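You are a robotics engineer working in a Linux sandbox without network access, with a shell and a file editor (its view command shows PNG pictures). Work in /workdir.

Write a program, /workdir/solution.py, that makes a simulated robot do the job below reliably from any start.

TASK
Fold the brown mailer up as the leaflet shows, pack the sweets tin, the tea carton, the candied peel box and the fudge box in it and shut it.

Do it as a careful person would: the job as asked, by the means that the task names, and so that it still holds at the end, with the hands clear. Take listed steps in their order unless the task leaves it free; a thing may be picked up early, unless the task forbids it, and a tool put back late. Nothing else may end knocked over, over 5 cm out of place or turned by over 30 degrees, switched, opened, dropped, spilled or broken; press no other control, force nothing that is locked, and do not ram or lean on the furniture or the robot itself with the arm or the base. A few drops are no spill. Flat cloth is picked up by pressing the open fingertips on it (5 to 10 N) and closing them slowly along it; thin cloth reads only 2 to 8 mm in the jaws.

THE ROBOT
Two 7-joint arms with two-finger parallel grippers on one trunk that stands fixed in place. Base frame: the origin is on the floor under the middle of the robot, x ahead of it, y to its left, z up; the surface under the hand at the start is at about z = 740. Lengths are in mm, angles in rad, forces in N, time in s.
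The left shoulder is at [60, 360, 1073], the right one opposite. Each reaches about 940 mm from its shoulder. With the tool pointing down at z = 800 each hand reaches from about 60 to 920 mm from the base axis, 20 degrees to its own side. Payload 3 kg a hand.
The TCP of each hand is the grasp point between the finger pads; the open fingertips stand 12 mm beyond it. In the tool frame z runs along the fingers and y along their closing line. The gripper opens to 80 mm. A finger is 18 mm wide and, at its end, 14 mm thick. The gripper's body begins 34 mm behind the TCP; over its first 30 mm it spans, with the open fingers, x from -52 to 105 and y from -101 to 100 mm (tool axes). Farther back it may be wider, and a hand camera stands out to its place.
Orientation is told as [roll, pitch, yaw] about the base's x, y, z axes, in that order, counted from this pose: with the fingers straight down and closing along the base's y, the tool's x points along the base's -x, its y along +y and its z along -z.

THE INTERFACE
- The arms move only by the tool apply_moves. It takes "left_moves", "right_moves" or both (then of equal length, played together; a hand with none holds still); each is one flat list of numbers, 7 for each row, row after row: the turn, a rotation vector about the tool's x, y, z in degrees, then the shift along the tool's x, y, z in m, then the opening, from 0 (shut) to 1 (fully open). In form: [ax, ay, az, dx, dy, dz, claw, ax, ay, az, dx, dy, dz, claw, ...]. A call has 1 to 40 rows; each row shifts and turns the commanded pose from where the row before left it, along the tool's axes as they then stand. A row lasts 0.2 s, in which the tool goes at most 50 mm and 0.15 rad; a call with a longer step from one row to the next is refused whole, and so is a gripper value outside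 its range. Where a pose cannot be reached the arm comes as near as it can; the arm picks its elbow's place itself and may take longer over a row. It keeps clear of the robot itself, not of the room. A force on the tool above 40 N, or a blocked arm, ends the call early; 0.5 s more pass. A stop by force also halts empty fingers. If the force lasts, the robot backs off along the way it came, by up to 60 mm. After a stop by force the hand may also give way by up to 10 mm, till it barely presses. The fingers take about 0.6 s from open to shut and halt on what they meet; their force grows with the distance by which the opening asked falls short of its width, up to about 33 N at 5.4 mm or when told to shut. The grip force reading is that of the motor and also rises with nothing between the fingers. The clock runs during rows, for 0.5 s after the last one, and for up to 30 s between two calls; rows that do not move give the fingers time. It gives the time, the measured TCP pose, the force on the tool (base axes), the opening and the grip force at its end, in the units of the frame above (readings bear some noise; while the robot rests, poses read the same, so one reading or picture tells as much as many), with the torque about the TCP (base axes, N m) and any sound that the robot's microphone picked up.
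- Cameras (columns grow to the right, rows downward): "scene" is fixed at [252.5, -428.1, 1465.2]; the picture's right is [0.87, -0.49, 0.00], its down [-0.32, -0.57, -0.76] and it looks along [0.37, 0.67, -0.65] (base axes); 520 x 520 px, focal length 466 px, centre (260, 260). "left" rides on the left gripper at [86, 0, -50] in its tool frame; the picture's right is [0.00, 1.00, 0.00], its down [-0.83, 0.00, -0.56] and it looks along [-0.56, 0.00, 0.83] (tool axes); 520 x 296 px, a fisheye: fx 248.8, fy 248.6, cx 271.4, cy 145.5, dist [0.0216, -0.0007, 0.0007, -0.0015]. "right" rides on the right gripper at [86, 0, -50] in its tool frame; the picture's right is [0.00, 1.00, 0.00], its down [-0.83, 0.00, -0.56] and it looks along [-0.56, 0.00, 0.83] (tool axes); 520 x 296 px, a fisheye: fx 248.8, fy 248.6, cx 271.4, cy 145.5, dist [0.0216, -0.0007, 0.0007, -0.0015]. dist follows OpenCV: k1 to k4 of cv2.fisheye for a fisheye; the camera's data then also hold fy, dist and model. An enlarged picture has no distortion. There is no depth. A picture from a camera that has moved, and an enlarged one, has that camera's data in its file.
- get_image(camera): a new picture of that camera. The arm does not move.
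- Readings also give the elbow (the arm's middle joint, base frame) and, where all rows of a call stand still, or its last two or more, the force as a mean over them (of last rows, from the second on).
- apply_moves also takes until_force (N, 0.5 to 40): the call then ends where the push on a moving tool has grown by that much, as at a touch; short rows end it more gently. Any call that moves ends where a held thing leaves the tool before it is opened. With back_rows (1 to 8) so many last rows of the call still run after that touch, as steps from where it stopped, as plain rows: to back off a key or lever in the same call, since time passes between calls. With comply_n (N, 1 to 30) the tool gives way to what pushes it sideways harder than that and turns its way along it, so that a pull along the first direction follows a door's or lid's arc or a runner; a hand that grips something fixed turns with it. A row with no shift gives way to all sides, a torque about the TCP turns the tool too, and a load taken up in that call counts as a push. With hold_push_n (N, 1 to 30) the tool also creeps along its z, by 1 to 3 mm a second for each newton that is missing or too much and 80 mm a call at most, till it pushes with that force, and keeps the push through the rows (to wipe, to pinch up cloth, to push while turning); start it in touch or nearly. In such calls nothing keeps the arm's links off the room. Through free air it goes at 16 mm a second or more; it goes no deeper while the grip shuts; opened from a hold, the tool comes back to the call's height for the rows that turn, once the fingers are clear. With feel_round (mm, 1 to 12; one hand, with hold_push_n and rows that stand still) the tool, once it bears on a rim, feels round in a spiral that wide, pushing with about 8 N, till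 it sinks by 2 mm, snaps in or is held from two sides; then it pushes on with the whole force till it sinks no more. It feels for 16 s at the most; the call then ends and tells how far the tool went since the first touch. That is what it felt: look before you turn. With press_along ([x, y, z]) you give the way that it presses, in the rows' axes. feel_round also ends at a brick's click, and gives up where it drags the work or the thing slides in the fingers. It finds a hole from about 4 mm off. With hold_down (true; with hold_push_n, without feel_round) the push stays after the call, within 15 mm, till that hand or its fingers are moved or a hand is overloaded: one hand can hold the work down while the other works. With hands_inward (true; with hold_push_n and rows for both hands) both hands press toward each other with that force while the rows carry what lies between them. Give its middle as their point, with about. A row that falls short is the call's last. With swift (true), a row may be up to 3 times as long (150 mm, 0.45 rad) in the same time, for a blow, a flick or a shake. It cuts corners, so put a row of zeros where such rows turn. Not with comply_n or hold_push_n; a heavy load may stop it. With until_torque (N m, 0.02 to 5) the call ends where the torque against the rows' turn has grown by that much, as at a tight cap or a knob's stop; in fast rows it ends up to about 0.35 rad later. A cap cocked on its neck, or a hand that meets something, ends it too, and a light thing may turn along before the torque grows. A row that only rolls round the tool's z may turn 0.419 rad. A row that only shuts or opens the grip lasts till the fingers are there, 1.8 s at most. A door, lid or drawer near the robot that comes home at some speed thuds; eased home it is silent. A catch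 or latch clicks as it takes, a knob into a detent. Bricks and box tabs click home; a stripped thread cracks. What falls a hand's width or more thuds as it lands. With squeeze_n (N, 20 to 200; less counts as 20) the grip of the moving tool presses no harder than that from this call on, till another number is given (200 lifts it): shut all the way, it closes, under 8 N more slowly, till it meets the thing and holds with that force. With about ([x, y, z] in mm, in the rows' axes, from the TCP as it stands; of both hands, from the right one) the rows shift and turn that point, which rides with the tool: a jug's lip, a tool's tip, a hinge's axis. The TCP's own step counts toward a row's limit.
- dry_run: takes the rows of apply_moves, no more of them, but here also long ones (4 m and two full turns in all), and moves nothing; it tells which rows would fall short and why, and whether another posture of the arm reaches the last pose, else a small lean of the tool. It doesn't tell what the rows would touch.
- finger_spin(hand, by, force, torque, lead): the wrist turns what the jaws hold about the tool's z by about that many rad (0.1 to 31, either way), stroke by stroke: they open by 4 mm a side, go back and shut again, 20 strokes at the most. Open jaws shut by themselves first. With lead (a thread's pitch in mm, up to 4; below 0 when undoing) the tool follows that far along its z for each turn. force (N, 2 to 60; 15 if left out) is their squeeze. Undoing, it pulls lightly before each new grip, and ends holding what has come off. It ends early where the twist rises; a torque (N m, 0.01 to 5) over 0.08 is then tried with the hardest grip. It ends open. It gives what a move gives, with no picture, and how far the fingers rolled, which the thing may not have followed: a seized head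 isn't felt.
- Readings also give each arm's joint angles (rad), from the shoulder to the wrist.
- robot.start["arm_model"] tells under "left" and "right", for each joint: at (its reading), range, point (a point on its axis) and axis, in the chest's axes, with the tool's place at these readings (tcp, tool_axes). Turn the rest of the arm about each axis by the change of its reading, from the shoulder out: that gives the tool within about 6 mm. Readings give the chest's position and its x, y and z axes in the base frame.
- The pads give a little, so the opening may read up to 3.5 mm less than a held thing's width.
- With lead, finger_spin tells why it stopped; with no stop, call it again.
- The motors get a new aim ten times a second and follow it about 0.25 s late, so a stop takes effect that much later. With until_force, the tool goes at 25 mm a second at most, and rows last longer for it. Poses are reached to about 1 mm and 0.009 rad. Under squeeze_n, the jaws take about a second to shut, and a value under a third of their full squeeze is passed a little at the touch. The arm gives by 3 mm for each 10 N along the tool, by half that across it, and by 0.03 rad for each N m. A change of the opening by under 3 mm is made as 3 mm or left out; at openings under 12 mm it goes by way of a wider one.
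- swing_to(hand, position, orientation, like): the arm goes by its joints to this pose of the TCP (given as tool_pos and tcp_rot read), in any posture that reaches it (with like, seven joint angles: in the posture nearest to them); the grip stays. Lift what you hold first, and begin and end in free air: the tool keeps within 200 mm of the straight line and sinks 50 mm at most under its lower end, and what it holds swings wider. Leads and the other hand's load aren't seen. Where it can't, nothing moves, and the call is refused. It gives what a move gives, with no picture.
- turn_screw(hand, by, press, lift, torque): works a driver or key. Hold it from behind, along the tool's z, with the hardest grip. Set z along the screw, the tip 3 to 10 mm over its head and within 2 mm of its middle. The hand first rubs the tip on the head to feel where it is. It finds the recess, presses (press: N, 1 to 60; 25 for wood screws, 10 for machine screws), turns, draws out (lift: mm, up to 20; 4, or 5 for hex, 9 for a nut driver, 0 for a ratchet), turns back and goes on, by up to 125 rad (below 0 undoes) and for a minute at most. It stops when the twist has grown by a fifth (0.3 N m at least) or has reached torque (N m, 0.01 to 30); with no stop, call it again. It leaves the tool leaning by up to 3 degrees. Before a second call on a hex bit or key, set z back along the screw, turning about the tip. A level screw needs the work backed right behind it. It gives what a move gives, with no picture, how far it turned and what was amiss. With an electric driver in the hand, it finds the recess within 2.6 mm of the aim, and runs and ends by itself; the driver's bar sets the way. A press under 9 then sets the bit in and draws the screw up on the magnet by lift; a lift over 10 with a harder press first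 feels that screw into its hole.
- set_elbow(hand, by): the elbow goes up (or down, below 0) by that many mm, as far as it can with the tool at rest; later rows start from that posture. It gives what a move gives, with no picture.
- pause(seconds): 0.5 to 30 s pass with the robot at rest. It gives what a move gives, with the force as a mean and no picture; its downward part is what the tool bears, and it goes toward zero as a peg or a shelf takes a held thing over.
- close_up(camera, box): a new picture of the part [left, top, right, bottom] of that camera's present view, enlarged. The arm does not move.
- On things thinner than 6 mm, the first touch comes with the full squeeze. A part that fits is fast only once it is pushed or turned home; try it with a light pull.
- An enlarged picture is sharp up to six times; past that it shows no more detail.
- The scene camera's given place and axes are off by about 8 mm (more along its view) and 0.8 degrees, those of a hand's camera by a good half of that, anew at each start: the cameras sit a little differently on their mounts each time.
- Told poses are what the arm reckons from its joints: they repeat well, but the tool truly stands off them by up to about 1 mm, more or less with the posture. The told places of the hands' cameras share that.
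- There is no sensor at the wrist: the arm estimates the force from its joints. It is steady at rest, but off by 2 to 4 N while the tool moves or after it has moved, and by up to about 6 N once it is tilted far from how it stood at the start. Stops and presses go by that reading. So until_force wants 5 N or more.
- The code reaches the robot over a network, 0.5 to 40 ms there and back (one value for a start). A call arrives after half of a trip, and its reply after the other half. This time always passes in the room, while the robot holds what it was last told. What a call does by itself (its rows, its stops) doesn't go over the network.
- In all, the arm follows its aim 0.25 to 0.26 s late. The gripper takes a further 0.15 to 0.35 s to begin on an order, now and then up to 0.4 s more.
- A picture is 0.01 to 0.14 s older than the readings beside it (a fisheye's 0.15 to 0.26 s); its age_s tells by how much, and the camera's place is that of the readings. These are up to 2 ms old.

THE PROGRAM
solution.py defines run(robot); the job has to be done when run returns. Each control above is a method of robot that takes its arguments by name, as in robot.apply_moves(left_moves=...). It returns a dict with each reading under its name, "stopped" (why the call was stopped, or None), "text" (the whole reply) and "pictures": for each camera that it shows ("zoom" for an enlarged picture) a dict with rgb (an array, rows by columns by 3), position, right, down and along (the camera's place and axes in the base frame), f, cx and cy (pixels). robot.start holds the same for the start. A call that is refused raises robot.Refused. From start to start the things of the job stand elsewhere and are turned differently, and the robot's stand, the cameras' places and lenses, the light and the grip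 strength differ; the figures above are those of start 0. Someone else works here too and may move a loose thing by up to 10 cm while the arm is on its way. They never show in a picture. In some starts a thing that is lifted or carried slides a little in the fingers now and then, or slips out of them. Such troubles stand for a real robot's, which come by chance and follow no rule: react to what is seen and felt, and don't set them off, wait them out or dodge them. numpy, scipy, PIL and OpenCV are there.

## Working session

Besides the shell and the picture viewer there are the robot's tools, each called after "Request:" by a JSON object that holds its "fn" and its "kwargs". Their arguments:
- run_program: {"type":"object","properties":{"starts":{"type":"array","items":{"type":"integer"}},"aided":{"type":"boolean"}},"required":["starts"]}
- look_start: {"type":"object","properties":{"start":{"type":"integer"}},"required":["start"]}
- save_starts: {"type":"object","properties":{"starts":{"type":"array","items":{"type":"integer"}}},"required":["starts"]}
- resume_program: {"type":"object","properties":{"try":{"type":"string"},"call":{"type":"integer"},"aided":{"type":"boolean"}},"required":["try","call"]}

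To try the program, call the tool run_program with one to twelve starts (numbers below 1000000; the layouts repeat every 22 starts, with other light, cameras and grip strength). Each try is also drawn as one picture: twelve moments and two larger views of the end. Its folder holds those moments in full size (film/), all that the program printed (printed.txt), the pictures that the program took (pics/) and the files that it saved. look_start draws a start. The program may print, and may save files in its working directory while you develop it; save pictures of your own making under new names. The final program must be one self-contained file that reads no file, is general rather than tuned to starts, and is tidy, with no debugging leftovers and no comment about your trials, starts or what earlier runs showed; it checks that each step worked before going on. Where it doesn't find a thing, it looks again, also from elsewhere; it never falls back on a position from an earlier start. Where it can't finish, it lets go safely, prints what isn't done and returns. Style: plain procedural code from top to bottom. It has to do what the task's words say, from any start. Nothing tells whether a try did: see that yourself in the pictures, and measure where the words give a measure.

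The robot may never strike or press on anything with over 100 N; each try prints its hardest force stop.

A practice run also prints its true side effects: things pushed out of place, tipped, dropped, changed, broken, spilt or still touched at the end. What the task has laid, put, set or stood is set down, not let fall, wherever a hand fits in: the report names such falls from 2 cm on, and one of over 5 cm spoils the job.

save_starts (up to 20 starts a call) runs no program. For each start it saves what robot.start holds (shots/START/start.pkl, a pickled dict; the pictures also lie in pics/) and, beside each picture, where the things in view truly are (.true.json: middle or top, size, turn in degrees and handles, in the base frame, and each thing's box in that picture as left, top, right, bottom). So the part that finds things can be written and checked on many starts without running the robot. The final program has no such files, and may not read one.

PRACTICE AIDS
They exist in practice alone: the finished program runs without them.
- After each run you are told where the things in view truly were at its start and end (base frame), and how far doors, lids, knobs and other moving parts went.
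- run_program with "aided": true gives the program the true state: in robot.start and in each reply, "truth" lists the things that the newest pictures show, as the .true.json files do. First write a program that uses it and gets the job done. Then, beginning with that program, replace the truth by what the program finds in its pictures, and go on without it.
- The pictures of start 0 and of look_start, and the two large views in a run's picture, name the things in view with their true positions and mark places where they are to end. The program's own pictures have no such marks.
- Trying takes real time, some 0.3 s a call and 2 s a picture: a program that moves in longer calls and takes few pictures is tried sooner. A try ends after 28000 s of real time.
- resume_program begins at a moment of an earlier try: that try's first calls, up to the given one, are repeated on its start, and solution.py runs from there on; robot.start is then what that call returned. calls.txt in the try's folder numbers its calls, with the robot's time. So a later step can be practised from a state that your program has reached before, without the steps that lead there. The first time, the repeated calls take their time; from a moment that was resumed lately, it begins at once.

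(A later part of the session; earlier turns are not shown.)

```bash
cd /workdir; cat src/f_plan.py src/g_look.py
```

```text
# ---------------------------------------------------------------- where the mailer should lie

def spot(state):
    return np.array([state['x'], state['y'], state['yaw']])


def put(state, where):
    return {**state, **dict(zip(('x', 'y', 'yaw'), where))}


def at_spots(spots, points):
    """Points of the mailer's frame in the base frame, for each of many spots (x, y, yaw)."""
    (c, s), (x, y, z) = cs(spots[..., 2:]), np.asarray(points, float).T
    return np.stack([spots[..., :1] + c * x - s * y, spots[..., 1:2] + s * x + c * y, TABLE + z + 0 * c], -1)


def glide(start, end, count):
    """Spots on the way from one to another, with the middle of the blank going straight."""
    t = np.linspace(0, 1, count + 1)[1:, None]
    start, end = start[..., None, :], end[..., None, :]
    spots = start + t * np.concatenate([(end - start)[..., :2], wrap((end - start)[..., 2:])], -1)
    first, middle, last = (at_spots(where, [(0, 60, 0)])[..., 0, :2] for where in (start, spots, end))
    spots[..., :2] += first + t * (last - first) - middle
    return spots


def outline(state):
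    """Points along the edges of the mailer's pieces, in its own frame."""
    frames = pieces(put(state, (0, 0, 0)))
    return np.vstack([carry(T, SLABS[name].points[::4]) for name, T in frames.items()]) - (0, 0, TABLE)


def in_the_way(spots, card, edge):
    """A cost for card that runs into other things, and for a base that is not this far from the table's edge."""
    points = at_spots(spots, card)
    fixed = np.maximum(0, 1 - room_gap(points, ('wall', 'tall', 'low')) / 16) ** 2
    loose = np.maximum(0, 1 - room_gap(points, ('goods',)) / 12) ** 2
    base = seen_from(S.table, at_spots(spots, [(-93, -59, 0), (93, -59, 0), (93, 59, 0), (-93, 59, 0)]))[..., 0]
    return 2 * fixed.sum(-1) + 0.5 * loose.sum(-1) + (np.maximum(0, edge - base.min(-1)) / 8) ** 2


def brushing(spots, path, card=None):
    """A cost for a hand that comes close to other things on its path; to the mailer too, if its points are given."""
    balls = [hand_balls(pose.T[:3, :3], pose.T[:3, 3], pose.gap) for pose in path]
    middles, radii = (np.concatenate(part) for part in zip(*balls))
    kept = np.unique(np.round(np.c_[middles / 16, radii]), axis=0, return_index=True)[1]
    points = at_spots(spots, middles[kept])
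    gap = np.minimum(room_gap(points, ('wall', 'tall')) - 18, room_gap(points, ('low', 'goods')) - 6)
    if card:
        gap = np.minimum(gap, card.query(points, distance_upper_bound=80)[0] - 22)
    return (np.maximum(0, radii[kept] - gap).max(-1) / 8) ** 2


def unsupported(spots, path):
    """A cost for open fingertips that would press on card where it juts over the table's edge."""
    pressing = [backed(pose, -12).T[:3, 3] for pose in path if pose.gap == 80 and pose.T[2, 3] < 14]
    inside = seen_from(S.table, at_spots(spots, pressing))[..., 0].min(-1) if pressing else np.inf
    return (np.maximum(0, 12 - inside) / 5) ** 2


def stretching(spots, hand, path):
    """A quick guess at the strain of a path, by how far it takes the wrist from the shoulder."""
    wrists = at_spots(spots, [backed(pose, 210).T[:3, 3] for pose in path]) - S.arms[hand].point[1]
    far = np.linalg.norm(wrists, axis=-1)
    return (np.maximum(0, np.maximum(far - 730, 330 - far)).max(-1) / 20) ** 2


def effort(strokes, state, limit=np.inf):
    """How hard strokes are on a mailer in this state. The sum is broken off at the limit."""
    total = 0
    for hand, path in legs(strokes).values():
        if total < limit:
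            total += brushing(spot(state), path) + unsupported(spot(state), path) + ease(hand, path, state, False)
    return total


def easiest_way(step, state, limit=np.inf):
    """The least effort with which a step can be done, and its strokes."""
    ways = [step.strokes(hand, state) for hand in step.hands]
    best, chosen = limit, ways[-1]
    for strokes in ways:
        cost = effort(strokes, state, best) if best > 0.3 else np.inf
        if cost < best:
            best, chosen = cost, strokes
    return best, chosen


def outlook(number):
    """The steps from this one on: each with the state that it will meet, and whether it is bound to this spot."""
    state, ahead = dict(S.mailer), []
    for i, step in enumerate(STEPS[number:], number):
        ahead.append((step, state, i == number))
        state = after(step, state)
    return ahead


def best_spot(spots, costs, ahead, edge):
    """Of spots with their own costs, the one at which the steps ahead are easiest."""
    rough = costs.copy()
    for step, state, bound in ahead:
        kept = np.argsort(rough)[:400 if rough.any() else None] if step != ahead[0][0] else np.arange(len(spots))
        card = in_the_way(spots[kept], outline(state), edge)
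        ways = np.min([sum(brushing(spots[kept], path) + unsupported(spots[kept], path)
                           + stretching(spots[kept], hand, path) for hand, path in legs(step.strokes(hand, state)).values()) for hand in step.hands], 0)
        spots, costs, rough = spots[kept], costs[kept] + (card if bound else 0), rough[kept]
        rough += card + ways if bound else 0.2 * np.minimum(5, card + ways)
    best, chosen = np.inf, spots[np.argmin(rough)]
    for tried in range(24):
        i = np.argmin(rough)
        if rough[i] > best - 0.3 or (tried >= 8 and best < 6):
            break
        total = costs[i]
        for step, state, bound in ahead:
            if total < best:
                cost = easiest_way(step, put(state, spots[i]), best - total if bound else 5)[0]
                total += cost if bound else 0.2 * cost
        if total < best:
            best, chosen = total, spots[i]
        rough[np.linalg.norm((spots - spots[i]) / (35, 35, 9), axis=1) < 1] = np.inf
    return chosen, best


def awkward(spots):
    """A mild cost for spots that are not in front of the robot, with the lid away from it."""
    bearing = np.degrees(np.arctan2(spots[:, 1], spots[:, 0]))
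    return ((np.hypot(spots[:, 0], spots[:, 1]) - 500) / 120) ** 2 + (wrap(spots[:, 2] + 90 - 0.4 * bearing) / 30) ** 2


def spot_at_edge():
    """A spot where the front wall juts over the table's edge, so that a finger can get under it."""
    v, yaw = (values.ravel() for values in np.meshgrid(np.arange(-400, 600, 12), np.arange(-130, -49, 4)))
    c, s = cs(yaw)
    spots = carry(S.table, np.c_[-120.5 * s - 38 * np.abs(c) - 35, v, 0 * v])
    spots[:, 2] = yaw + heading(S.table)
    far = np.linalg.norm((spots - spot(S.mailer))[:, :2], axis=1) / 300 + np.abs(wrap(spots[:, 2] - S.mailer['yaw'])) / 90
    return best_spot(spots, 0.3 * awkward(spots) + far + (c / 0.25) ** 2, outlook(0)[:1], -30)


def spot_for(number):
    """A spot to which the mailer can be slid, and that suits this step and, if possible, the later ones."""
    spots = spot(S.mailer) + np.mgrid[-320:321:20, -320:321:20, -72:73:8].reshape(3, -1).T
    spots = spots[awkward(spots) < 4]
    spots = spots[in_the_way(spots, outline(S.mailer), 12) < 6]
    way = in_the_way(glide(spot(S.mailer), spots, 6)[:, :5], outline(S.mailer)[::2], -30).max(1)
    grip_ease = np.min([stretching(spots, hand, [front_grip(hand, 90, 25)]) for hand in HANDS], 0)
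    return best_spot(spots, 0.5 * awkward(spots) + way + grip_ease, outlook(number), 12)


def overhang():
    """How far the flat front wall juts over the table's edge, at the least, where a finger would lift it."""
    return -seen_from(S.table, carry(place(), [(-38, -120.5, 0), (38, -120.5, 0)]))[:, 0].max()


def way_to(goal_spot):
    """Spots by which the flat blank gets to the goal with the least contact with other things."""
    start, card, random = spot(S.mailer), outline(S.mailer)[::2], np.random.default_rng(0)
    best = glide(start, goal_spot, 3)[:2]
    for spread in (1, 0.7, 0.45, 0.3, 0.15):
        vias = best + spread * random.normal(size=(250, 2, 3)) * (60, 60, 20)
        vias[0] = best
        stops = np.concatenate([np.tile(start, (250, 1, 1)), vias, np.tile(goal_spot, (250, 1, 1))], 1)
        ways = glide(stops[:, :-1], stops[:, 1:], 6)
        lengths = np.linalg.norm(np.dstack([np.diff(stops[..., :2], axis=1), 3.5 * wrap(np.diff(stops[..., 2]))]), axis=2)
        pick = np.argmin((lengths * (1 + in_the_way(ways, card, -25).mean(2))).sum(1))
        best = vias[pick]
    return np.vstack([glide(a, b, 1 + int(length / 20)) for a, b, length in
                      zip(stops[pick], stops[pick, 1:], lengths[pick])])


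def in_corner(corner, side, facing, out=0, z=0):
    """A shut finger in a corner of the blank's outline, or so far out of it."""
    (x, y), (c, s) = CORNERS[corner][0], cs(CORNERS[corner][1])
    return tips(side * (x + out * c), y + out * s, z, facing * side * 90)


def carry_strokes(fingers, spots):
    """Two shut fingers enclose the flat blank by corners of its outline and shove it along."""
    def both(step, T, *offsets, feels=False):
        return Stroke({hand: [moved(at, in_corner(*finger, *offset)) for at in T for offset in offsets]
                       for hand, finger in fingers.items()}, step, feels=feels)

    frames = [within(flat(*where)) for where in spots]
    return [*(reach(hand, in_corner(*finger, 16, 50)) for hand, finger in fingers.items()),
            both(15, [np.eye(4)], (14, 10), (14, 3)), both(0.7, [np.eye(4)], (14, -1), feels=True),
            both(4, [np.eye(4)], (14, 0), (14, 0), (14, 0), (0, 0)), both(12, frames, (0, 0)),
            both(6, frames[-1:], (5, 0), (7, 10)), both(30, frames[-1:], (7, 70))]


def shove(spots):
    """The strokes that take the blank farthest along these spots with one setting of the fingers, and its way."""
    spots = np.vstack([spot(S.mailer), spots])
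    options = []
    for corners, side, facings in product(CORNER_PAIRS, (1, -1), ((1, 1), (1, -1), (-1, 1))):
        fingers = {hand: (corner, side * SIDE[hand], facing) for hand, corner, facing in zip(HANDS, corners, facings)}
        poses = {hand: in_corner(*finger) for hand, finger in fingers.items()}
        left, right = points = [at_spots(spots, [pose.T[:3, 3]])[:, 0] for pose in poses.values()]
        cost = sum(brushing(spots, [pose]) + stretching(spots, hand, [pose]) for hand, pose in poses.items())
        cost += (np.maximum(0, 140 - left[:, 1] + right[:, 1]) / 40) ** 2 + 0.5 * (min(facings) < 0)
        cost += (np.maximum(0, -6 - seen_from(S.table, points)[..., 0].min(0)) / 5) ** 2
        worst = np.maximum.accumulate(cost)
        options += [(worst[n] + 6 * (1 - n / (len(spots) - 1)) + 2 * (n < len(spots) - 1), n, fingers)
                    for n in range(len(spots) - 1, 0, -3)]
    best, chosen = 25, None
    for cost, n, fingers in sorted(options, key=lambda option: option[0])[:60]:
        if cost < best - 0.3:
            strokes = carry_strokes(fingers, spots[1:n + 1])
            cost += effort(strokes, S.mailer, best - cost)
            if cost < best:
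                best, chosen = cost, (strokes, spots[:n + 1])
    if not chosen:
        raise Trouble('the fingers cannot get at the blank')
    return chosen


def relocate(strokes, way):
    """Plays strokes that move the mailer along a way, and sees how far it got."""
    try:
        play(strokes, company=False)
    except Trouble as trouble:
        print(f'While moving the mailer: {trouble}.')
        back_off()
    inspect([put(S.mailer, way[i]) for i in (-1, 0, len(way) // 2)])


def bring_to_edge():
    """Shoves the flat blank to where its front wall can be lifted."""
    target = None
    for _ in range(6):
        if 22 < overhang() < 52 and easiest_way(STEPS[0], S.mailer)[0] < (3 if target is None else 8):
            return
        if target is None:
            target = spot_at_edge()[0]
        relocate(*shove(way_to(target)))
    raise Trouble("the blank does not get to the table's edge")


def make_room(number):
    """Slides the mailer by its front wall if this step would be hard to do where it lies."""
    ahead = outlook(number)
    cost = sum(easiest_way(step, state)[0] + in_the_way(spot(state), outline(state), 8)
               for step, state, bound in ahead if bound)
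    if cost > 2.5:
        target, better = spot_for(number)
        if better < cost + 2:
            way = np.vstack([spot(S.mailer), glide(spot(S.mailer), target, 6)])
            relocate(easiest_way(Step('', lambda hand, _: slide_strokes(hand, way), HANDS, {}), S.mailer)[1], way)



# ---------------------------------------------------------------- looking at the mailer

def lookout(hand):
    """A pose beside the mailer from which the hand's camera sees all of it."""
    side, yaw = SIDE[hand], S.mailer['yaw']
    if S.mailer.get('back wall', 0) < 30:
        middle, height, lean = 40, 220, 6
    else:
        middle, height, lean = (-50, 230, 26) if S.mailer.get(f'{hand} outer wall', 0) > 60 else (-40, 260, 12)
    x, y, _ = carry(place(), (0, middle, 0))
    askew = wrap(yaw + 90 - 0.4 * np.degrees(np.arctan2(y, x)))
    view = flat(x, y, yaw - askew + np.clip(askew, -25, 25))
    return moved(within(view), tips(side * 220, 0, height, side * 90, 0, side * lean, 80))


def look_at_mailer():
    """Draws the hands aside, the one that is farther in last, and takes pictures."""
    for hand in sorted(HANDS, key=lambda hand: -SIDE[hand] * here(hand).T[0, 3]):
        look_from(hand, lookout(hand))
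    wait(0.5)
    return [take('left'), take('right'), take('scene', surface(S.mailer))]


def scan(views, state, crease, most):
    """The state with one crease at the angle that the pictures bear out best."""
    angles = np.append(np.arange(most, -48 if 'ear' in crease else -1, -3), state.get(crease, 0))
    scores = [support(views, {**state, crease: angle}, 4) for angle in angles]
    return {**state, crease: angles[np.argmax(scores + 5 * np.exp(-((angles - angles[-1]) / 15) ** 2))]}


def refine(views, state, creases):
    """Fits the mailer's place, the given creases with the ears that hang on them, and then all that is raised."""
    state = fit(views, state, dict(x=15, y=15, yaw=5), (16, 9, 5))[0]
    for name, (parent, *_) in PANELS.items():
        if name in creases:
            state = scan(views, state, name, creases[name][2])
        elif parent in creases and 'ear' in name and state[parent] > 30:
            state = scan(views, state, name, 30)
    raised = {name: 5 for name, (parent, *_) in PANELS.items() if (state.get(name) or state.get(parent, 0) > 30)
              and not name.endswith(('wall top', 'inner wall')) and name not in held_square(state)}
    return fit(views, state, dict(x=5, y=5, yaw=2, **raised), (7, 4, 2.5, 2))


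def locate(views, guesses, creases=()):
    """Finds the mailer in the pictures, near one of the guesses or else where it has been pushed to."""
    def best(fits):
        return max(fits, key=lambda found: support(views, found[0]))

    found = best(refine(views, guess, creases) for guess in guesses)
    if found[1] < 0.5:
        shifts = product(guesses[:2], range(-100, 101, 50), range(-100, 101, 50), (-16, 0, 16))
        rough = best(fit(views, put(guess, spot(guess) + shift), dict(x=25, y=25, yaw=9), (30, 16, 8))
                     for guess, *shift in shifts)[0]
        found = best([found, refine(views, rough, creases)])
    S.mailer = found[0]
    return found[1]


def confirm():
    """Makes sure that the mailer has not been moved while the arm was on its way. Never twice in a row does it object."""
    known, objected, S.objected = S.mailer, S.objected, False
    wait(0.5)
    locate([take(hand) for hand in HANDS], [known])
    found, S.mailer = S.mailer, known
    if not objected and np.linalg.norm((spot(found) - spot(known)) / (10, 10, 5)) > 1:
        S.objected = True
        raise Trouble('the mailer has been moved')


def inspect(guesses, creases=()):
    """Finds anew where the mailer and the goods lie, and how the creases stand."""
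    S.mailer = guesses[0]
    views = look_at_mailer()
    if locate(views, guesses, creases) < 0.35:
        views += look_round()
        if locate(views, guesses, creases) < 0.25:
            raise Trouble('the mailer is not to be made out')
    if S.mailer.get('back wall', 0) < 60:
        for name in S.goods:
            find_goods(views, name, 110, 0.55)
        map_uncovered(views)
```

```bash
cd /workdir; cat src/h_pack.py src/y_main.py; cat dev/tail0.py
```

```text
# ---------------------------------------------------------------- packing

def grasp(item, yaw, z=0, gap=0):
    """The hand at one of the goods, or so far above. At yaw 0 and 180 it holds it by its width."""
    return moved(within(place(item)) @ frame(rz(90 + yaw), (0, 0, z)), tips(0, 0, 10, 0, 16, 0, gap))


def clearance(path):
    """A cost for a hand that comes close to other things or to the mailer on its path."""
    return brushing(spot(S.mailer), dense(path, 40, 0.3), cKDTree(surface(S.mailer)))


def carrying(item):
    """The easiest way to take one of the goods low over the table to the box: its cost, hand, yaw and path."""
    gap, options = GOODS[item['name']][0][1] + 22, []
    for yaw in (0, 180):
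        down, up = [grasp(item, yaw, z, gap) for z in (90, 0)], grasp(item, yaw, 36, gap)
        ways = []
        for (x, y), swerve in product(((-190, -15), (190, -15), (0, -170)), (0, 70, 140)):
            entry = tips(x, y, 46, 0, 16, 0, gap)
            middle = between(up, entry, 2)[0]
            way = [up, shifted(middle, *swerve * unit((middle.T[:3, 3] - (0, 60, 0)) * (1, 1, 0))), entry]
            length = sum(np.linalg.norm((a.T - b.T)[:3, 3]) for a, b in zip(way, way[1:]))
            ways.append((clearance(down + way) + length / 400, way))
        cost, way = min(ways, key=lambda option: option[0])
        onward = [over_slot(side, 85, gap) for side in (1, -1)]
        options += [(cost + ease(hand, down + way + onward, None, False), hand, yaw, way) for hand in HANDS]
    return min(options, key=lambda option: option[0])


def on_top(item, lean):
    """Shut fingertips on the top of one of the goods, in a frame under its middle."""
    return tips(0, 0, GOODS[item['name']][0][2] + 9 * abs(cs(lean)[1]), 0, lean)


def drawing_path(item, yaw, lean, target):
    start, end = (moved(within(flat(state['x'], state['y'], yaw)), on_top(item, lean)) for state in (item, target))
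    return [backed(start, 90), backed(start, 3), shifted(start, z=-2.2), shifted(end, z=-2.2), backed(end, 90)]


def drawing(item):
    """The easiest way to draw one of the goods to where it can be taken: its cost, hand, yaw, lean and target."""
    card, turns = cKDTree(surface(S.mailer)), np.array([(item['x'], item['y'], yaw) for yaw in range(0, 360, 15)])
    presses = []
    for hand, lean in product(HANDS, (12, 30, -12, -28, -44)):
        path = [on_top(item, lean), backed(on_top(item, lean), 90)]
        costs = brushing(turns, path, card) + stretching(turns, hand, path) + abs(lean) / 60
        presses += [(cost, hand, yaw, lean) for cost, yaw in zip(costs, turns[:, 2])]
    presses = sorted((cost + ease(hand, drawing_path(item, yaw, lean, item), None, False), hand, yaw, lean)
                     for cost, hand, yaw, lean in sorted(presses)[:30])
    spots = spot(item) + np.mgrid[-300:301:20, -300:301:20, :1].reshape(3, -1).T
    ways = spot(item) + np.linspace(0.2, 1, 5)[:, None] * (spots - spot(item))[:, None]
    corners = at_spots(ways, SLABS[item['name']].points[::4])
    room = np.minimum(np.minimum(room_gap(corners), card.query(corners)[0]), seen_from(S.table, corners)[..., 0])
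    later = np.linalg.norm(spots - spot(item), axis=1) / 200 + (np.maximum(0, 15 - room.min(-1)) ** 2).sum(1) / 100
    later += np.min([brushing(spots, path, card) + np.min([stretching(spots, hand, path) for hand in HANDS], 0)
                     for path in ([tips(0, 0, 10, yaw, 16, 0, 68)] for yaw in (90, -90))], 0)
    best = (np.inf,)
    for first, hand, yaw, lean in presses[:3]:
        turned, path = ways * (1, 1, 0) + (0, 0, yaw), [on_top(item, lean)]
        rough = later + (brushing(turned, path, card) + stretching(turned, hand, path)).max(1)
        for _ in range(5):
            i = np.argmin(rough)
            if rough[i] < best[0] - 1:
                target = put(item, spots[i])
                cost = rough[i] + ease(hand, drawing_path(item, yaw, lean, target), None, False) + carrying(target)[0]
                best = min(best, (cost, hand, yaw, lean, target), key=lambda option: option[0])
            rough[np.linalg.norm(spots - spots[i], axis=1) < 60] = np.inf
    return best


def without(name, plan):
    """Plans for one of the goods, with only the others as things to keep clear of."""
    item = S.goods.pop(name)
    map_goods()
    result = plan(item)
    S.goods[name] = item
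    map_goods()
    return result


def sight(hand, name, hover):
    """Looks at one of the goods from close above. Gives it as it lies now, if that is near where it was."""
    before = S.goods[name]
    stage(hand, hover)
    wait(0.5)
    if not find_goods([take(hand)], name, 130):
        del S.goods[name]
        raise Trouble('it is not where it was')
    item = S.goods[name]
    item['yaw'] = before['yaw'] + wrap(item['yaw'] - before['yaw'], 180)
    if np.linalg.norm((spot(item) - spot(before)) / (20, 20, 12)) > 1:
        raise Trouble('it does not lie as it did')
    return item


def pick_up(hand, down, size):
    if move({hand: [opened(down[0], down[0].gap), backed(down[1], 25)]}, 25, touch=9) or move({hand: down[1:]}, 5, 0.05, 9):
        raise Trouble('a finger has met something')
    if abs(grip(hand) + 1.5 - size) > 4:
        raise Trouble('the fingers have missed it')
    S.holding = hand


def set_down(hand, path):
    """Lowers what the hand holds along a path until it rests, lets go and rises."""
    move({hand: path}, 2, touch=6)
    grip(hand, min(80, S.reply[f'{hand}_opening'] + 6.5))
    S.holding = None
    move({hand: [backed(here(hand), 85)]}, 25)


def draw_nearer(name, hand, yaw, lean, target):
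    """Draws one of the goods over the table with a light press on its top."""
    item = sight(hand, name, drawing_path(S.goods[name], yaw, lean, target))
    hover, near, start, end, clear = drawing_path(item, yaw, lean, target)
    if move({hand: [hover, backed(near, 22)]}, 25, touch=9) or move({hand: [near]}, 4, touch=9):
        raise Trouble('a finger has met something')
    move({hand: [start]}, 0.7)
    S.goods[name] = target
    move({hand: [end]}, 10)
    move({hand: [clear]}, 25)


def held_offset(hand, name, view):
    """How far along its length what the hand holds sits off the middle of the fingers."""
    level = measured(hand) @ np.linalg.inv(tips(0, 0, 10, 0, 16).T)
    state = dict(name=name, x=level[0, 3], y=level[1, 3], z=level[2, 3] - TABLE, yaw=heading(level) + 90)
    found, share = fit([view], state, dict(x=10, y=10, z=2), (25, 14, 8, 4, 2))
    return (place(found)[:3, 3] - level[:3, 3]) @ level[:3, 1] if share > 0.4 else 0


def put_in(name, hand, yaw, way):
    """Takes one of the goods to the box and sets it down in the half that is less full."""
    width = GOODS[name][0][1]
    side = min(S.piles, key=S.piles.get)
    down = [grasp(S.goods[name], yaw, z, width + 22) for z in (90, 0)]
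    item = sight(hand, name, down + way + [over_slot(side, 85, width)])
    pick_up(hand, [grasp(item, yaw, z, width + 22) for z in (90, 0)], width)
    move({hand: [grasp(item, yaw, 36), *(opened(pose, 0) for pose in way[1:])]}, 35)
    entry = way[-1].T[:3, 3] * (1, 1, 0)
    for _ in range(3):
        wait(0.5)
        views = [take(camera) for camera in HANDS]
        locate(views, [S.mailer])
        offset = held_offset(hand, name, views[HANDS.index(hand)])
        if abs(S.reply[f'{hand}_opening'] + 1.5 - width) > 4 or abs(offset) > 22:
            raise Trouble('it has slipped in the fingers')
        high, near, low = (shifted(over_slot(side, z), y=-offset) for z in (85, S.piles[side] + 13, S.piles[side] + 1))
        outside = tips(*entry[:2] * 0.8, 92, 0, 16)
        move({hand: [outside, high]}, 35)
        if not move({hand: [near]}, 5, touch=7) or here(hand).T[2, 3] < 66:
            set_down(hand, [low])
            S.piles[side] += 20
            S.packed.append(name)
            del S.goods[name]
            return move({hand: [opened(outside, S.gap[hand])]}, 35)
        move({hand: [high, outside, opened(way[-1], 0)]}, 30)
    raise Trouble('it does not go into the box')


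def in_box(name, views):
    """Tells whether the pictures show the colour of one of the goods inside the box."""
    inside = table_grid(place(), (-64, 65), (-36, 45), 4, 30)
    return max(from_above([view], [likeness(view, name) > 0.6], inside)[0].mean() for view in views) > 0.06


def look_for(name):
    """Looks for one of the goods in the box and all over the table, from more places until it is found."""
    views = look_at_mailer()
    locate(views, [S.mailer])
    if in_box(name, views):
        S.piles[min(S.piles, key=S.piles.get)] += 20
        return S.packed.append(name)
    for x, y in ((-330, 0), (330, 0), (-330, 230), (330, 230), (0, -150)):
        hand = 'right' if x > 0 else 'left'
        look_from(hand, tips(x, y - 130, 300, 0, -15, gap=80))
        wait(0.5)
        views.append(take(hand))
        if find_goods(views, name):
            return


def pack_one(left):
    """Packs the one of these goods that is easiest to take, or first brings one nearer."""
    plans = {name: without(name, carrying) for name in left}
    action = put_in
    if min(plan[0] for plan in plans.values()) > 4:
        nearer = {name: without(name, drawing) for name in left}
        if min(plan[0] for plan in nearer.values()) + 1 < min(plan[0] for plan in plans.values()):
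            plans, action = nearer, draw_nearer
    name = min(left, key=lambda name: plans[name][0] + 2 * S.mishaps.count(name))
    hand = plans[name][1]
    try:
        look_from(OTHER[hand], lookout(OTHER[hand]))
        action(name, *plans[name][1:])
    except Trouble as trouble:
        print(f'While packing the {name}: {trouble}.')
        S.mishaps.append(name)
        if S.holding:
            S.goods.pop(name, None)
        back_off()


def pack():
    for _ in range(20):
        left = [name for name in GOODS if name not in S.packed]
        lost = [name for name in left if name not in S.goods]
        if not left:
            return
        if lost:
            look_for(lost[0])
        else:
            pack_one(left)
    raise Trouble('not all of the goods are packed')

# ---------------------------------------------------------------- the job

def fold(number):
    """Does one of the leaflet's steps, and again if the pictures show that it did not take."""
    step = STEPS[number]
    for attempt in range(4):
        if number == 0 and S.mailer.get('front wall', 0) < 25:
            bring_to_edge()
        elif number:
            make_room(number)
        if not step.creases:
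            return pack()
        try:
            play(easiest_way(step, S.mailer)[1])
        except Trouble as trouble:
            print(f'While {step.name}: {trouble}.')
            back_off()
        latched = step.strokes is not side_wall_strokes or S.clicks > 1 or attempt > 1
        inspect(outcomes(step), step.creases)
        if latched and all(S.mailer[crease] >= least for crease, (least, _, _) in step.creases.items()):
            return
    raise Trouble(f'{step.name} did not work')


def begin(robot):
    S.robot, S.reply, S.clicks, S.objected, S.cast, S.layers = robot, robot.start, 0, False, {}, {}
    S.mounts = {camera: np.zeros(6) for camera in CAMERAS}
    S.aim = {hand: measured(hand) for hand in HANDS}
    S.gap = {hand: S.reply[f'{hand}_opening'] for hand in HANDS}
    S.working, S.holding, S.packed, S.mishaps, S.piles = 'left', None, [], [], {1: 3, -1: 3}
    load_arms(robot.start)


def run(robot):
    begin(robot)
    done = 0
    try:
        survey()
        for done in range(len(STEPS)):
            fold(done)
        print('The mailer is folded, packed and shut.')
    except (Trouble, robot.Refused) as trouble:
        back_off()
        print(f'Stopped, as {trouble}. Not done: {", ".join(step.name for step in STEPS[done:])}.')


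# ---- development only
import pickle, time, traceback
np.set_printoptions(precision=1, suppress=True, linewidth=200)
class Spy:
    def __init__(s, robot):
        s.r = robot; s.start = robot.start; s.Refused = robot.Refused; s.truth = {}; s.fresh = {}; s.n = 0; s.shots = []; s.states = {}; s.note(robot.start)
    def note(s, r):
        for t in r.get('truth', []): s.truth[t['name']] = t
    def __getattr__(s, name):
        def call(**kw):
            s.n += 1
            try: r = getattr(s.r, name)(**kw)
            except s.Refused as e: s.n -= 1; print('REFUSED', name, str(e)[:120]); raise
            s.note(r)
            if r.get('stopped') and 'as was asked' not in r['stopped']: print('   STOP', s.n, name, r['stopped'][:90])
            if name in ('get_image', 'close_up'):
                for t in r.get('truth') or []: s.fresh[t['name']] = t
                s.shots.append(dict(n=s.n, camera=kw['camera'], picture=list(r['pictures'].values())[0], truth=r.get('truth'), reply={k: v for k, v in S.reply.items() if k not in ('pictures', 'text', 'truth')}, gap=dict(S.gap), mailer=dict(getattr(S, 'mailer', {})), tag=getattr(S, 'tag', ''), mounts=dict(S.mounts), goods=dict(getattr(S, 'goods', {}))))
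            else: s.fresh = {}
            open('log.txt', 'a').write(f'{s.n} {name} ' + repr({k: v for k, v in r.items() if k not in ('pictures', 'truth', 'text')}) + '\n')
            return r
        return call
def short(st):
    return f"({st['x']:.1f},{st['y']:.1f},{st['yaw']:.1f}) " + ' '.join(f"{''.join(w[0] for w in k.split())}={v:.0f}" for k, v in st.items() if k in PANELS and abs(v) > 2.5)
def off_truth():
    T = S.robot.fresh
    if 'brown mailer' not in T: return ''
    t = T['brown mailer']; d = seen_from(flat(*t['centre'][:2], t['yaw']), place()[:3, 3])
    out = f" | off {d[0]:.1f},{d[1]:.1f},{wrap(S.mailer['yaw'] - t['yaw']):.1f}" + (f" tilt {t['tilt']}" if t['tilt'] else '')
    for k, v in T.items():
        c = k[13:].replace('lid wing', 'wing').replace('tuck flap', 'tuck')
        if 'now' in v and c in PANELS and abs(v['now'] - S.mailer.get(c, 0)) > 7: out += f" {''.join(w[0] for w in c.split())}!{v['now']:.0f}"
    return out
_move, _locate, _fold, _run, _survey = move, locate, fold, run, survey
def move(paths, step=40, spin=0.14, touch=None):
    r = _move(paths, step, spin, touch)
    for h in paths:
        f = np.linalg.norm(S.reply[f'{h}_force'])
        if f > 27: print(f'   force {h} {f:.0f} at call {S.robot.n}')
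    return r
def locate(views, guesses, creases=()):
    q = _locate(views, guesses, creases)
    full = f"[{S.robot.n} t={S.reply['clock']:.0f}] q{q:.2f} {short(S.mailer)} c{S.clicks} {off_truth()}"
    open('looks.txt', 'a').write(f'{len(views)} ' + full + '\n')
    if len(views) > 2: print(f"[{S.robot.n}] q{q:.2f}", *(f'{S.mailer[c]:.0f}' for c in creases), spot(S.mailer).round() if not creases else '', f'c{S.clicks}' if S.clicks else '', off_truth())
    return q
def survey():
    _survey(); print(f"[{S.robot.n}] survey", short(S.mailer), off_truth(), {k[:3]: tuple(spot(v).round().astype(int).tolist()) for k, v in S.goods.items()})
def fold(number):
    S.tag = STEPS[number].name; print(f'--{number}@{S.robot.n}', end=' ')
    S.robot.states[S.robot.n] = pickle.dumps((number, {k: v for k, v in vars(S).items() if k not in ('robot', 'reply')}))
    _fold(number)
def run(robot):
    spy = Spy(robot); t0 = time.time()
    try: globals().get('main', _run)(spy)
    except Exception: print(traceback.format_exc())
    pickle.dump(dict(start=robot.start, shots=spy.shots, truth=spy.truth, states=spy.states), open('shots.pkl', 'wb'))
    print('real', round(time.time() - t0), 'cpu', round(time.process_time()), 'clock', S.reply['clock'])
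```

```bash
cd /workdir; for s in 12 16 13; do echo == $s; cat runs/088_start$s/printed.txt | cut -c1-200; ls runs/088_start$s; done
```

```text
== 12
[13] survey (553.1,-343.5,-137.1)   | off -2.5,-1.1,-0.1 {'swe': (701, -64, -22), 'tea': (766, 7, -50), 'can': (862, -290, 98), 'fud': (847, -111, 32)}
--0@13 [34] q0.79 [ 487. -298. -134.]   | off -1.8,-1.2,0.7
[59] q0.74 85    | off -1.7,-1.2,0.2
--1@59 [75] q0.72 [ 532. -299.  -62.]   | off 0.2,1.6,0.6
[97] q0.74 19    | off -0.1,-0.7,-0.1 tilt 18
--2@97 [113] q0.79 [ 513. -277. -118.]   | off -1.4,-3.0,0.2 tilt 19
[136] q0.77 78    | off -1.9,-0.1,0.2
--3@136 [165] q0.79 71 83    | off -1.5,-0.2,0.3
--4@165 [181] q0.76 [ 571. -338.  -88.]   | off -1.7,0.7,0.7
[206] q0.74 76 92    | off -1.8,0.6,0.9
--5@206 [222] q0.72 [ 569. -250.  -60.]   | off -1.0,2.9,-0.0
   force left 29 at call 244
While rolling the left side wall over: the left fingers stand 4.3 mm apart.
While drawing back: the left hand fell short by 10 mm.
While drawing back: the left hand fell short by 10 mm.
[258] q0.56 0    | off 0.0,2.5,-0.3
[293] q0.64 90  c2  | off -1.3,2.9,-0.4
--6@293 [323] q0.70 90  c2  | off -0.8,3.4,-0.3
--7@323    STOP 333 apply_moves stopped in row 5 (left hand): the held thing left the tool; the commanded pose is now the 
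While packing the sweets tin: stopped in row 5 (left hand): the held thing left the tool.
[343] q0.71 [ 563. -248.  -61.] c2  | off -0.8,3.4,-0.4
While packing the tea carton: the right hand fell short by 29 mm.
While drawing back: the right hand fell short by 60 mm.
While drawing back: the right hand fell short by 60 mm.
While packing the tea carton: the right hand has no clear way to its next place.
While going to look: the left hand fell short by 82 mm.
While packing the tea carton: the right hand has no clear way to its next place.
While drawing back: the right hand fell short by 64 mm.
While drawing back: the right hand fell short by 60 mm.
While going to look: the left hand fell short by 82 mm.
While packing the tea carton: the right hand has no clear way to its next place.
While drawing back: the right hand fell short by 60 mm.
While drawing back: the right hand fell short by 60 mm.
While going to look: the left hand fell short by 83 mm.
While packing the tea carton: the right hand has no clear way to its next place.
While drawing back: the right hand fell short by 60 mm.
While drawing back: the right hand fell short by 60 mm.
While going to look: the left hand fell short by 82 mm.
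While packing the tea carton: the right hand has no clear way to its next place.
While drawing back: the right hand fell short by 60 mm.
While drawing back: the right hand fell short by 60 mm.
While going to look: the left hand fell short by 82 mm.
While packing the tea carton: the right hand has no clear way to its next place.
While drawing back: the right hand fell short by 60 mm.
While drawing back: the right hand fell short by 60 mm.
While going to look: the left hand fell short by 82 mm.
While packing the tea carton: the right hand has no clear way to its next place.
While drawing back: the right hand fell short by 60 mm.
While drawing back: the right hand fell short by 60 mm.
While going to look: the left hand fell short by 82 mm.
While packing the tea carton: the right hand has no clear way to its next place.
While drawing back: the right hand fell short by 60 mm.
While drawing back: the right hand fell short by 60 mm.
While going to look: the left hand fell short by 82 mm.
While packing the tea carton: the right hand has no clear way to its next place.
While drawing back: the right hand fell short by 60 mm.
While drawing back: the right hand fell short by 60 mm.
While going to look: the left hand fell short by 83 mm.
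While packing the tea carton: the right hand has no clear way to its next place.
While drawing back: the right hand fell short by 60 mm.
While drawing back: the right hand fell short by 60 mm.
While going to look: the left hand fell short by 82 mm.
While packing the tea carton: the right hand has no clear way to its next place.
While drawing back: the right hand fell short by 60 mm.
While drawing back: the right hand fell short by 60 mm.
While going to look: the left hand fell short by 82 mm.
While packing the fudge box: the right hand fell short by 197 mm.
While drawing back: the right hand fell short by 35 mm.
While drawing back: the right hand fell short by 60 mm.
While going to look: the left hand fell short by 83 mm.
While going to look: the right hand has no clear way to its next place.
[498] q0.53 [ 579. -252.  -63.] c2  | off -0.6,19.3,0.1 t!-31
Stopped, as not all of the goods are packed. Not done: packing the goods, folding the left wing, folding the right wing, folding the tuck, shutting the lid.
real 1943 cpu 105 clock 833.3
calls.txt
film
film.png
log.txt
looks.txt
pics
printed.txt
shots.pkl
solution.py
== 16
[11] survey (589.9,-348.2,-165.1)   | off -1.0,-0.5,-0.1 {'swe': (841, -138, 43), 'tea': (869, -40, -46), 'can': (749, -10, 72), 'fud': (825, -252, 58)}
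--0@11 While going to look: the left hand has no clear way to its next place.
[31] q0.39 [ 577. -324. -158.]   | off 2.1,-1.2,-0.0
While going to look: the left hand has no clear way to its next place.
[50] q0.51 [ 571. -304. -151.]   | off 0.5,-0.9,0.8
Stopped, as the fingers cannot get at the blank. Not done: raising the front wall, breaking the back crease, raising the back wall, folding the left ears in, folding the right ears in, rolling the lef
real 179 cpu 19 clock 82.6
calls.txt
film
film.png
log.txt
looks.txt
pics
printed.txt
shots.pkl
solution.py
== 13
[11] survey (441.8,171.4,-153.1)   | off 0.9,-0.9,-0.1 {'swe': (317, 515, 114), 'tea': (554, 519, 147), 'can': (558, 401, 127), 'fud': (401, 420, 99)}
--0@11 [32] q0.67 [ 365.  158. -123.]   | off 0.2,-0.8,-0.3
[53] q0.62 [313. 187. -90.]   | off 0.6,-0.3,-0.2
[80] q0.70 86    | off 0.4,-0.3,0.1
--1@80 [96] q0.70 [314. 227. -82.]   | off 0.3,-0.6,-0.1
[118] q0.68 18    | off 1.3,-2.5,-0.1 tilt 18
--2@118    STOP 137 swing_to stopped (left hand): the arm was blocked; the commanded pose is now the measured one
While going to look: stopped (left hand): the arm was blocked.
[141] q0.74 78    | off 0.3,-0.4,0.3
--3@141 [159] q0.73 [ 432.  148. -121.]   | off -0.1,-0.1,0.3
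[185] q0.75 79 87    | off 0.4,-0.5,-0.5
--4@185 [201] q0.73 [378. 145. -91.]   | off -0.4,-0.4,0.4
[228] q0.73 75 84    | off 0.5,-0.9,-0.2
--5@228 [244] q0.70 [ 418.  166. -138.]   | off -0.4,-0.5,-0.2
While rolling the left side wall over: the left fingers stand 15.8 mm apart.
[280] q0.49 49    | off 1.1,0.3,-0.2 l!1 liw!55 lwt!52
While rolling the left side wall over: the left fingers stand 5.1 mm apart.
[316] q0.52 26    | off -0.9,0.4,-0.2 liw!41 lwt!58
While rolling the left side wall over: the left fingers stand 5.1 mm apart.
[352] q0.60 20    | off 0.3,0.6,0.3 liw!41 lwt!58
   STOP 370 apply_moves stopped in row 4 (left hand): the arm was blocked; the commanded pose is now the measured 
While rolling the left side wall over: stopped in row 4 (left hand): the arm was blocked.
   STOP 371 apply_moves stopped in row 2 (left hand): the arm was blocked; the commanded pose is now the measured 
While drawing back: stopped in row 2 (left hand): the arm was blocked.
[383] q0.59 18    | off -0.2,0.8,-0.3 liw!41
Stopped, as rolling the left side wall over did not work. Not done: rolling the left side wall over, rolling the right side wall over, packing the goods, folding the left wing, folding the right wing,
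real 1965 cpu 97 clock 667.5
calls.txt
film
film.png
log.txt
looks.txt
pics
printed.txt
shots.pkl
solution.py
```

View /workdir/runs/088_start12/film.png

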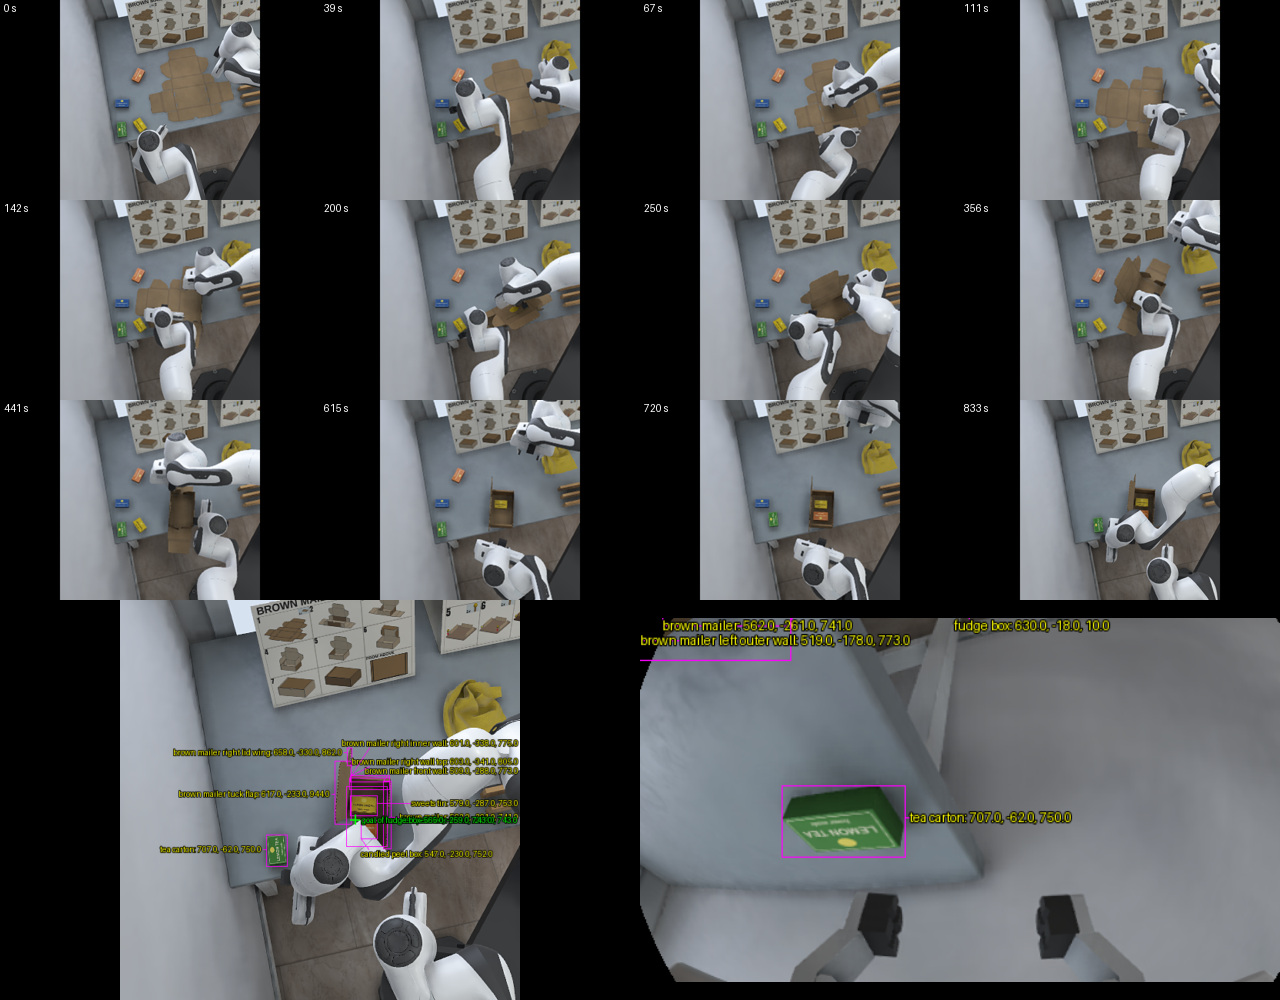

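```bash
cd /workdir; cat dev/lg.py; python3 dev/lg.py 088_start12 323 372 | cut -c1-230
```

```text
import sys,numpy as np
from numpy import array
np.set_printoptions(precision=0,suppress=True,linewidth=200)
run,a,b=sys.argv[1],int(sys.argv[2]),int(sys.argv[3])
for l in open(f'/workdir/runs/{run}/log.txt'):
    n,name,r=l.split(' ',2)
    if a<=int(n)<=b and name not in('get_image','close_up'):
        r=eval(r,{'array':array,'np':np})
        print(n,name[:5],r['clock'],' | '.join(f"{h[0]} {r[h+'_tool_pos'][0]:.1f} {r[h+'_tool_pos'][1]:.1f} {r[h+'_tool_pos'][2]-740:.1f} F{array(r[h+'_force'])} o{r[h+'_opening']:.1f}" for h in('left','right')),(r['stopped'] or '')[:30],r.get('heard') or '')
324 swing 542.0 l 463.8 -52.6 241.0 F[1. 0. 1.] o79.7 | r 572.2 -490.3 241.0 F[-1.  0. -0.] o79.9  
325 apply 543.2 l 463.9 -52.6 321.0 F[ 1.  1. -0.] o79.7 | r 572.9 -490.0 240.6 F[-1.  0. -0.] o79.9  
326 swing 545.7 l 696.1 -62.5 191.4 F[-0.  0. -0.] o79.7 | r 572.8 -490.1 240.9 F[-1.  1.  0.] o79.9  
327 apply 547.2 l 696.2 -63.1 112.6 F[ 1. -0. -0.] o67.6 | r 572.6 -490.0 240.9 F[-1.  0.  0.] o79.9  
328 pause 548.2 l 695.8 -62.9 112.1 F[ 1. -0. -0.] o67.6 | r 572.7 -490.1 240.8 F[-1.  0.  0.] o79.9  
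330 apply 551.7 l 689.7 -61.9 45.7 F[0. 0. 1.] o67.6 | r 572.7 -490.2 240.8 F[-1.  0.  0.] o79.9  
331 apply 553.2 l 696.0 -64.7 20.8 F[0. 1. 0.] o67.6 | r 572.8 -490.1 240.8 F[-1.  0.  0.] o79.9  
332 apply 555.2 l 695.9 -64.7 21.2 F[-0.  0.  1.] o45.4 | r 572.8 -490.1 240.8 F[-1. -0.  0.] o79.9  
333 apply 556.6 l 635.0 -16.1 58.1 F[2. 1. 0.] o0.0 | r 572.9 -489.9 240.8 F[-0.  0.  0.] o79.9 stopped in row 5 (left hand):  
334 apply 557.9 l 618.2 -12.1 115.3 F[ 0. -1. -1.] o0.0 | r 572.9 -490.1 240.7 F[-0. -0.  0.] o79.9  
335 apply 559.2 l 618.4 -12.1 115.6 F[ 0. -0.  0.] o0.0 | r 578.9 -515.5 295.0 F[-0.  0. -2.] o79.9  
336 swing 560.3 l 618.3 -12.1 115.7 F[ 0. -1.  1.] o0.0 | r 573.3 -490.4 241.0 F[ 0. -3.  0.] o79.9  
337 apply 561.4 l 617.9 -11.6 195.4 F[ 1.  1. -1.] o0.0 | r 573.4 -490.5 240.8 F[-0. -3. -0.] o79.9  
338 swing 564.4 l 464.1 -53.2 241.4 F[ 2. -0.  1.] o0.0 | r 573.1 -490.5 241.0 F[-0. -3. -1.] o79.9  
339 apply 566.1 l 464.2 -53.4 241.1 F[ 1. -1.  1.] o79.8 | r 573.1 -490.5 241.0 F[-0. -3. -1.] o79.9  
340 pause 567.1 l 464.2 -53.4 241.1 F[ 1. -1.  1.] o79.8 | r 573.1 -490.5 241.0 F[-0. -3. -1.] o79.9  
344 swing 571.2 l 293.3 -18.6 311.6 F[ 2. -2. -1.] o79.8 | r 573.2 -490.5 240.9 F[-0. -3. -1.] o79.9  
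345 pause 572.2 l 293.1 -18.6 311.6 F[ 2. -2. -1.] o79.8 | r 573.1 -490.5 241.0 F[-0. -3. -1.] o79.9  
347 swing 574.0 l 293.1 -18.6 311.6 F[ 2. -2. -1.] o79.8 | r 573.1 -490.5 241.0 F[-0. -3. -1.] o79.9  
348 swing 576.5 l 692.4 -61.1 191.5 F[ 0.  0. -0.] o79.8 | r 573.1 -490.5 241.0 F[-1. -3. -0.] o79.9  
349 apply 578.1 l 691.8 -61.6 111.3 F[-1.  1. -0.] o67.8 | r 573.0 -490.4 240.9 F[-1. -2. -0.] o79.9  
350 pause 579.1 l 691.8 -61.5 111.1 F[-1.  1.  0.] o67.8 | r 573.0 -490.4 241.0 F[-1. -2. -0.] o79.9  
352 apply 582.5 l 690.1 -62.1 45.6 F[1. 0. 0.] o67.8 | r 573.0 -490.3 241.0 F[-1. -3. -0.] o79.9  
353 apply 584.0 l 696.0 -65.0 21.0 F[-0.  2. -0.] o67.8 | r 573.0 -490.3 241.0 F[-1. -3. -0.] o79.9  
354 apply 586.0 l 695.9 -65.0 21.0 F[-1.  2. -0.] o45.4 | r 573.0 -490.3 241.0 F[-1. -3. -0.] o79.9  
355 apply 589.2 l 455.3 -89.5 57.5 F[ 2. -0.  0.] o45.4 | r 573.0 -490.5 241.1 F[-0. -3. -1.] o79.9  
356 pause 590.2 l 455.5 -89.5 57.6 F[ 2. -0.  0.] o45.4 | r 572.9 -490.6 241.1 F[-0. -3. -1.] o79.9  
359 apply 592.6 l 571.9 -276.3 106.8 F[2. 1. 0.] o45.4 | r 573.1 -490.5 241.0 F[-0. -3. -1.] o79.9  
360 apply 595.9 l 572.1 -276.2 38.0 F[ 0.  1. -0.] o45.4 | r 572.9 -490.5 241.1 F[-0. -3. -1.] o79.9  
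361 apply 597.9 l 573.1 -276.5 30.4 F[1. 0. 0.] o45.4 | r 572.9 -490.5 241.1 F[-0. -3. -1.] o79.9 stopped in row 6 (left hand):  
362 apply 599.2 l 572.6 -275.8 30.6 F[1. 0. 0.] o52.4 | r 572.9 -490.5 241.1 F[-0. -3. -1.] o79.9  
363 apply 600.5 l 547.9 -278.1 109.7 F[ 1.  0. -3.] o52.4 | r 573.0 -490.5 241.0 F[-0. -2. -1.] o79.9  
364 apply 602.0 l 470.2 -122.8 103.5 F[ 1. -2.  0.] o52.4 | r 572.9 -490.5 241.0 F[-1. -2. -1.] o79.9  
365 swing 615.5 l 461.8 -53.7 241.0 F[ 1. -0. -1.] o52.4 | r 573.0 -490.5 241.0 F[-0. -3. -0.] o79.9  
366 apply 616.6 l 461.7 -53.7 241.0 F[ 1. -0. -0.] o79.9 | r 572.9 -490.5 241.1 F[-0. -2. -0.] o79.9  
367 apply 618.1 l 461.7 -53.3 240.7 F[ 2. -0.  0.] o79.9 | r 572.1 -490.3 401.8 F[ 0. -1. -0.] o79.9  
368 swing 621.1 l 461.6 -53.2 240.8 F[1. 1. 0.] o79.9 | r 836.0 -334.9 351.2 F[-1. -2.  0.] o79.9  
369 apply 624.1 l 461.6 -53.2 240.7 F[ 0. -1. -1.] o79.9 | r 836.3 -333.2 112.5 F[-0. -1.  0.] o0.0  
370 pause 625.1 l 461.6 -53.2 240.8 F[ 0. -1. -1.] o79.9 | r 836.3 -333.1 112.5 F[-0. -1.  0.] o0.0  
372 apply 629.3 l 461.6 -53.2 240.8 F[ 0. -1. -1.] o79.9 | r 855.6 -305.7 55.4 F[-2. -1.  0.] o0.0  
```

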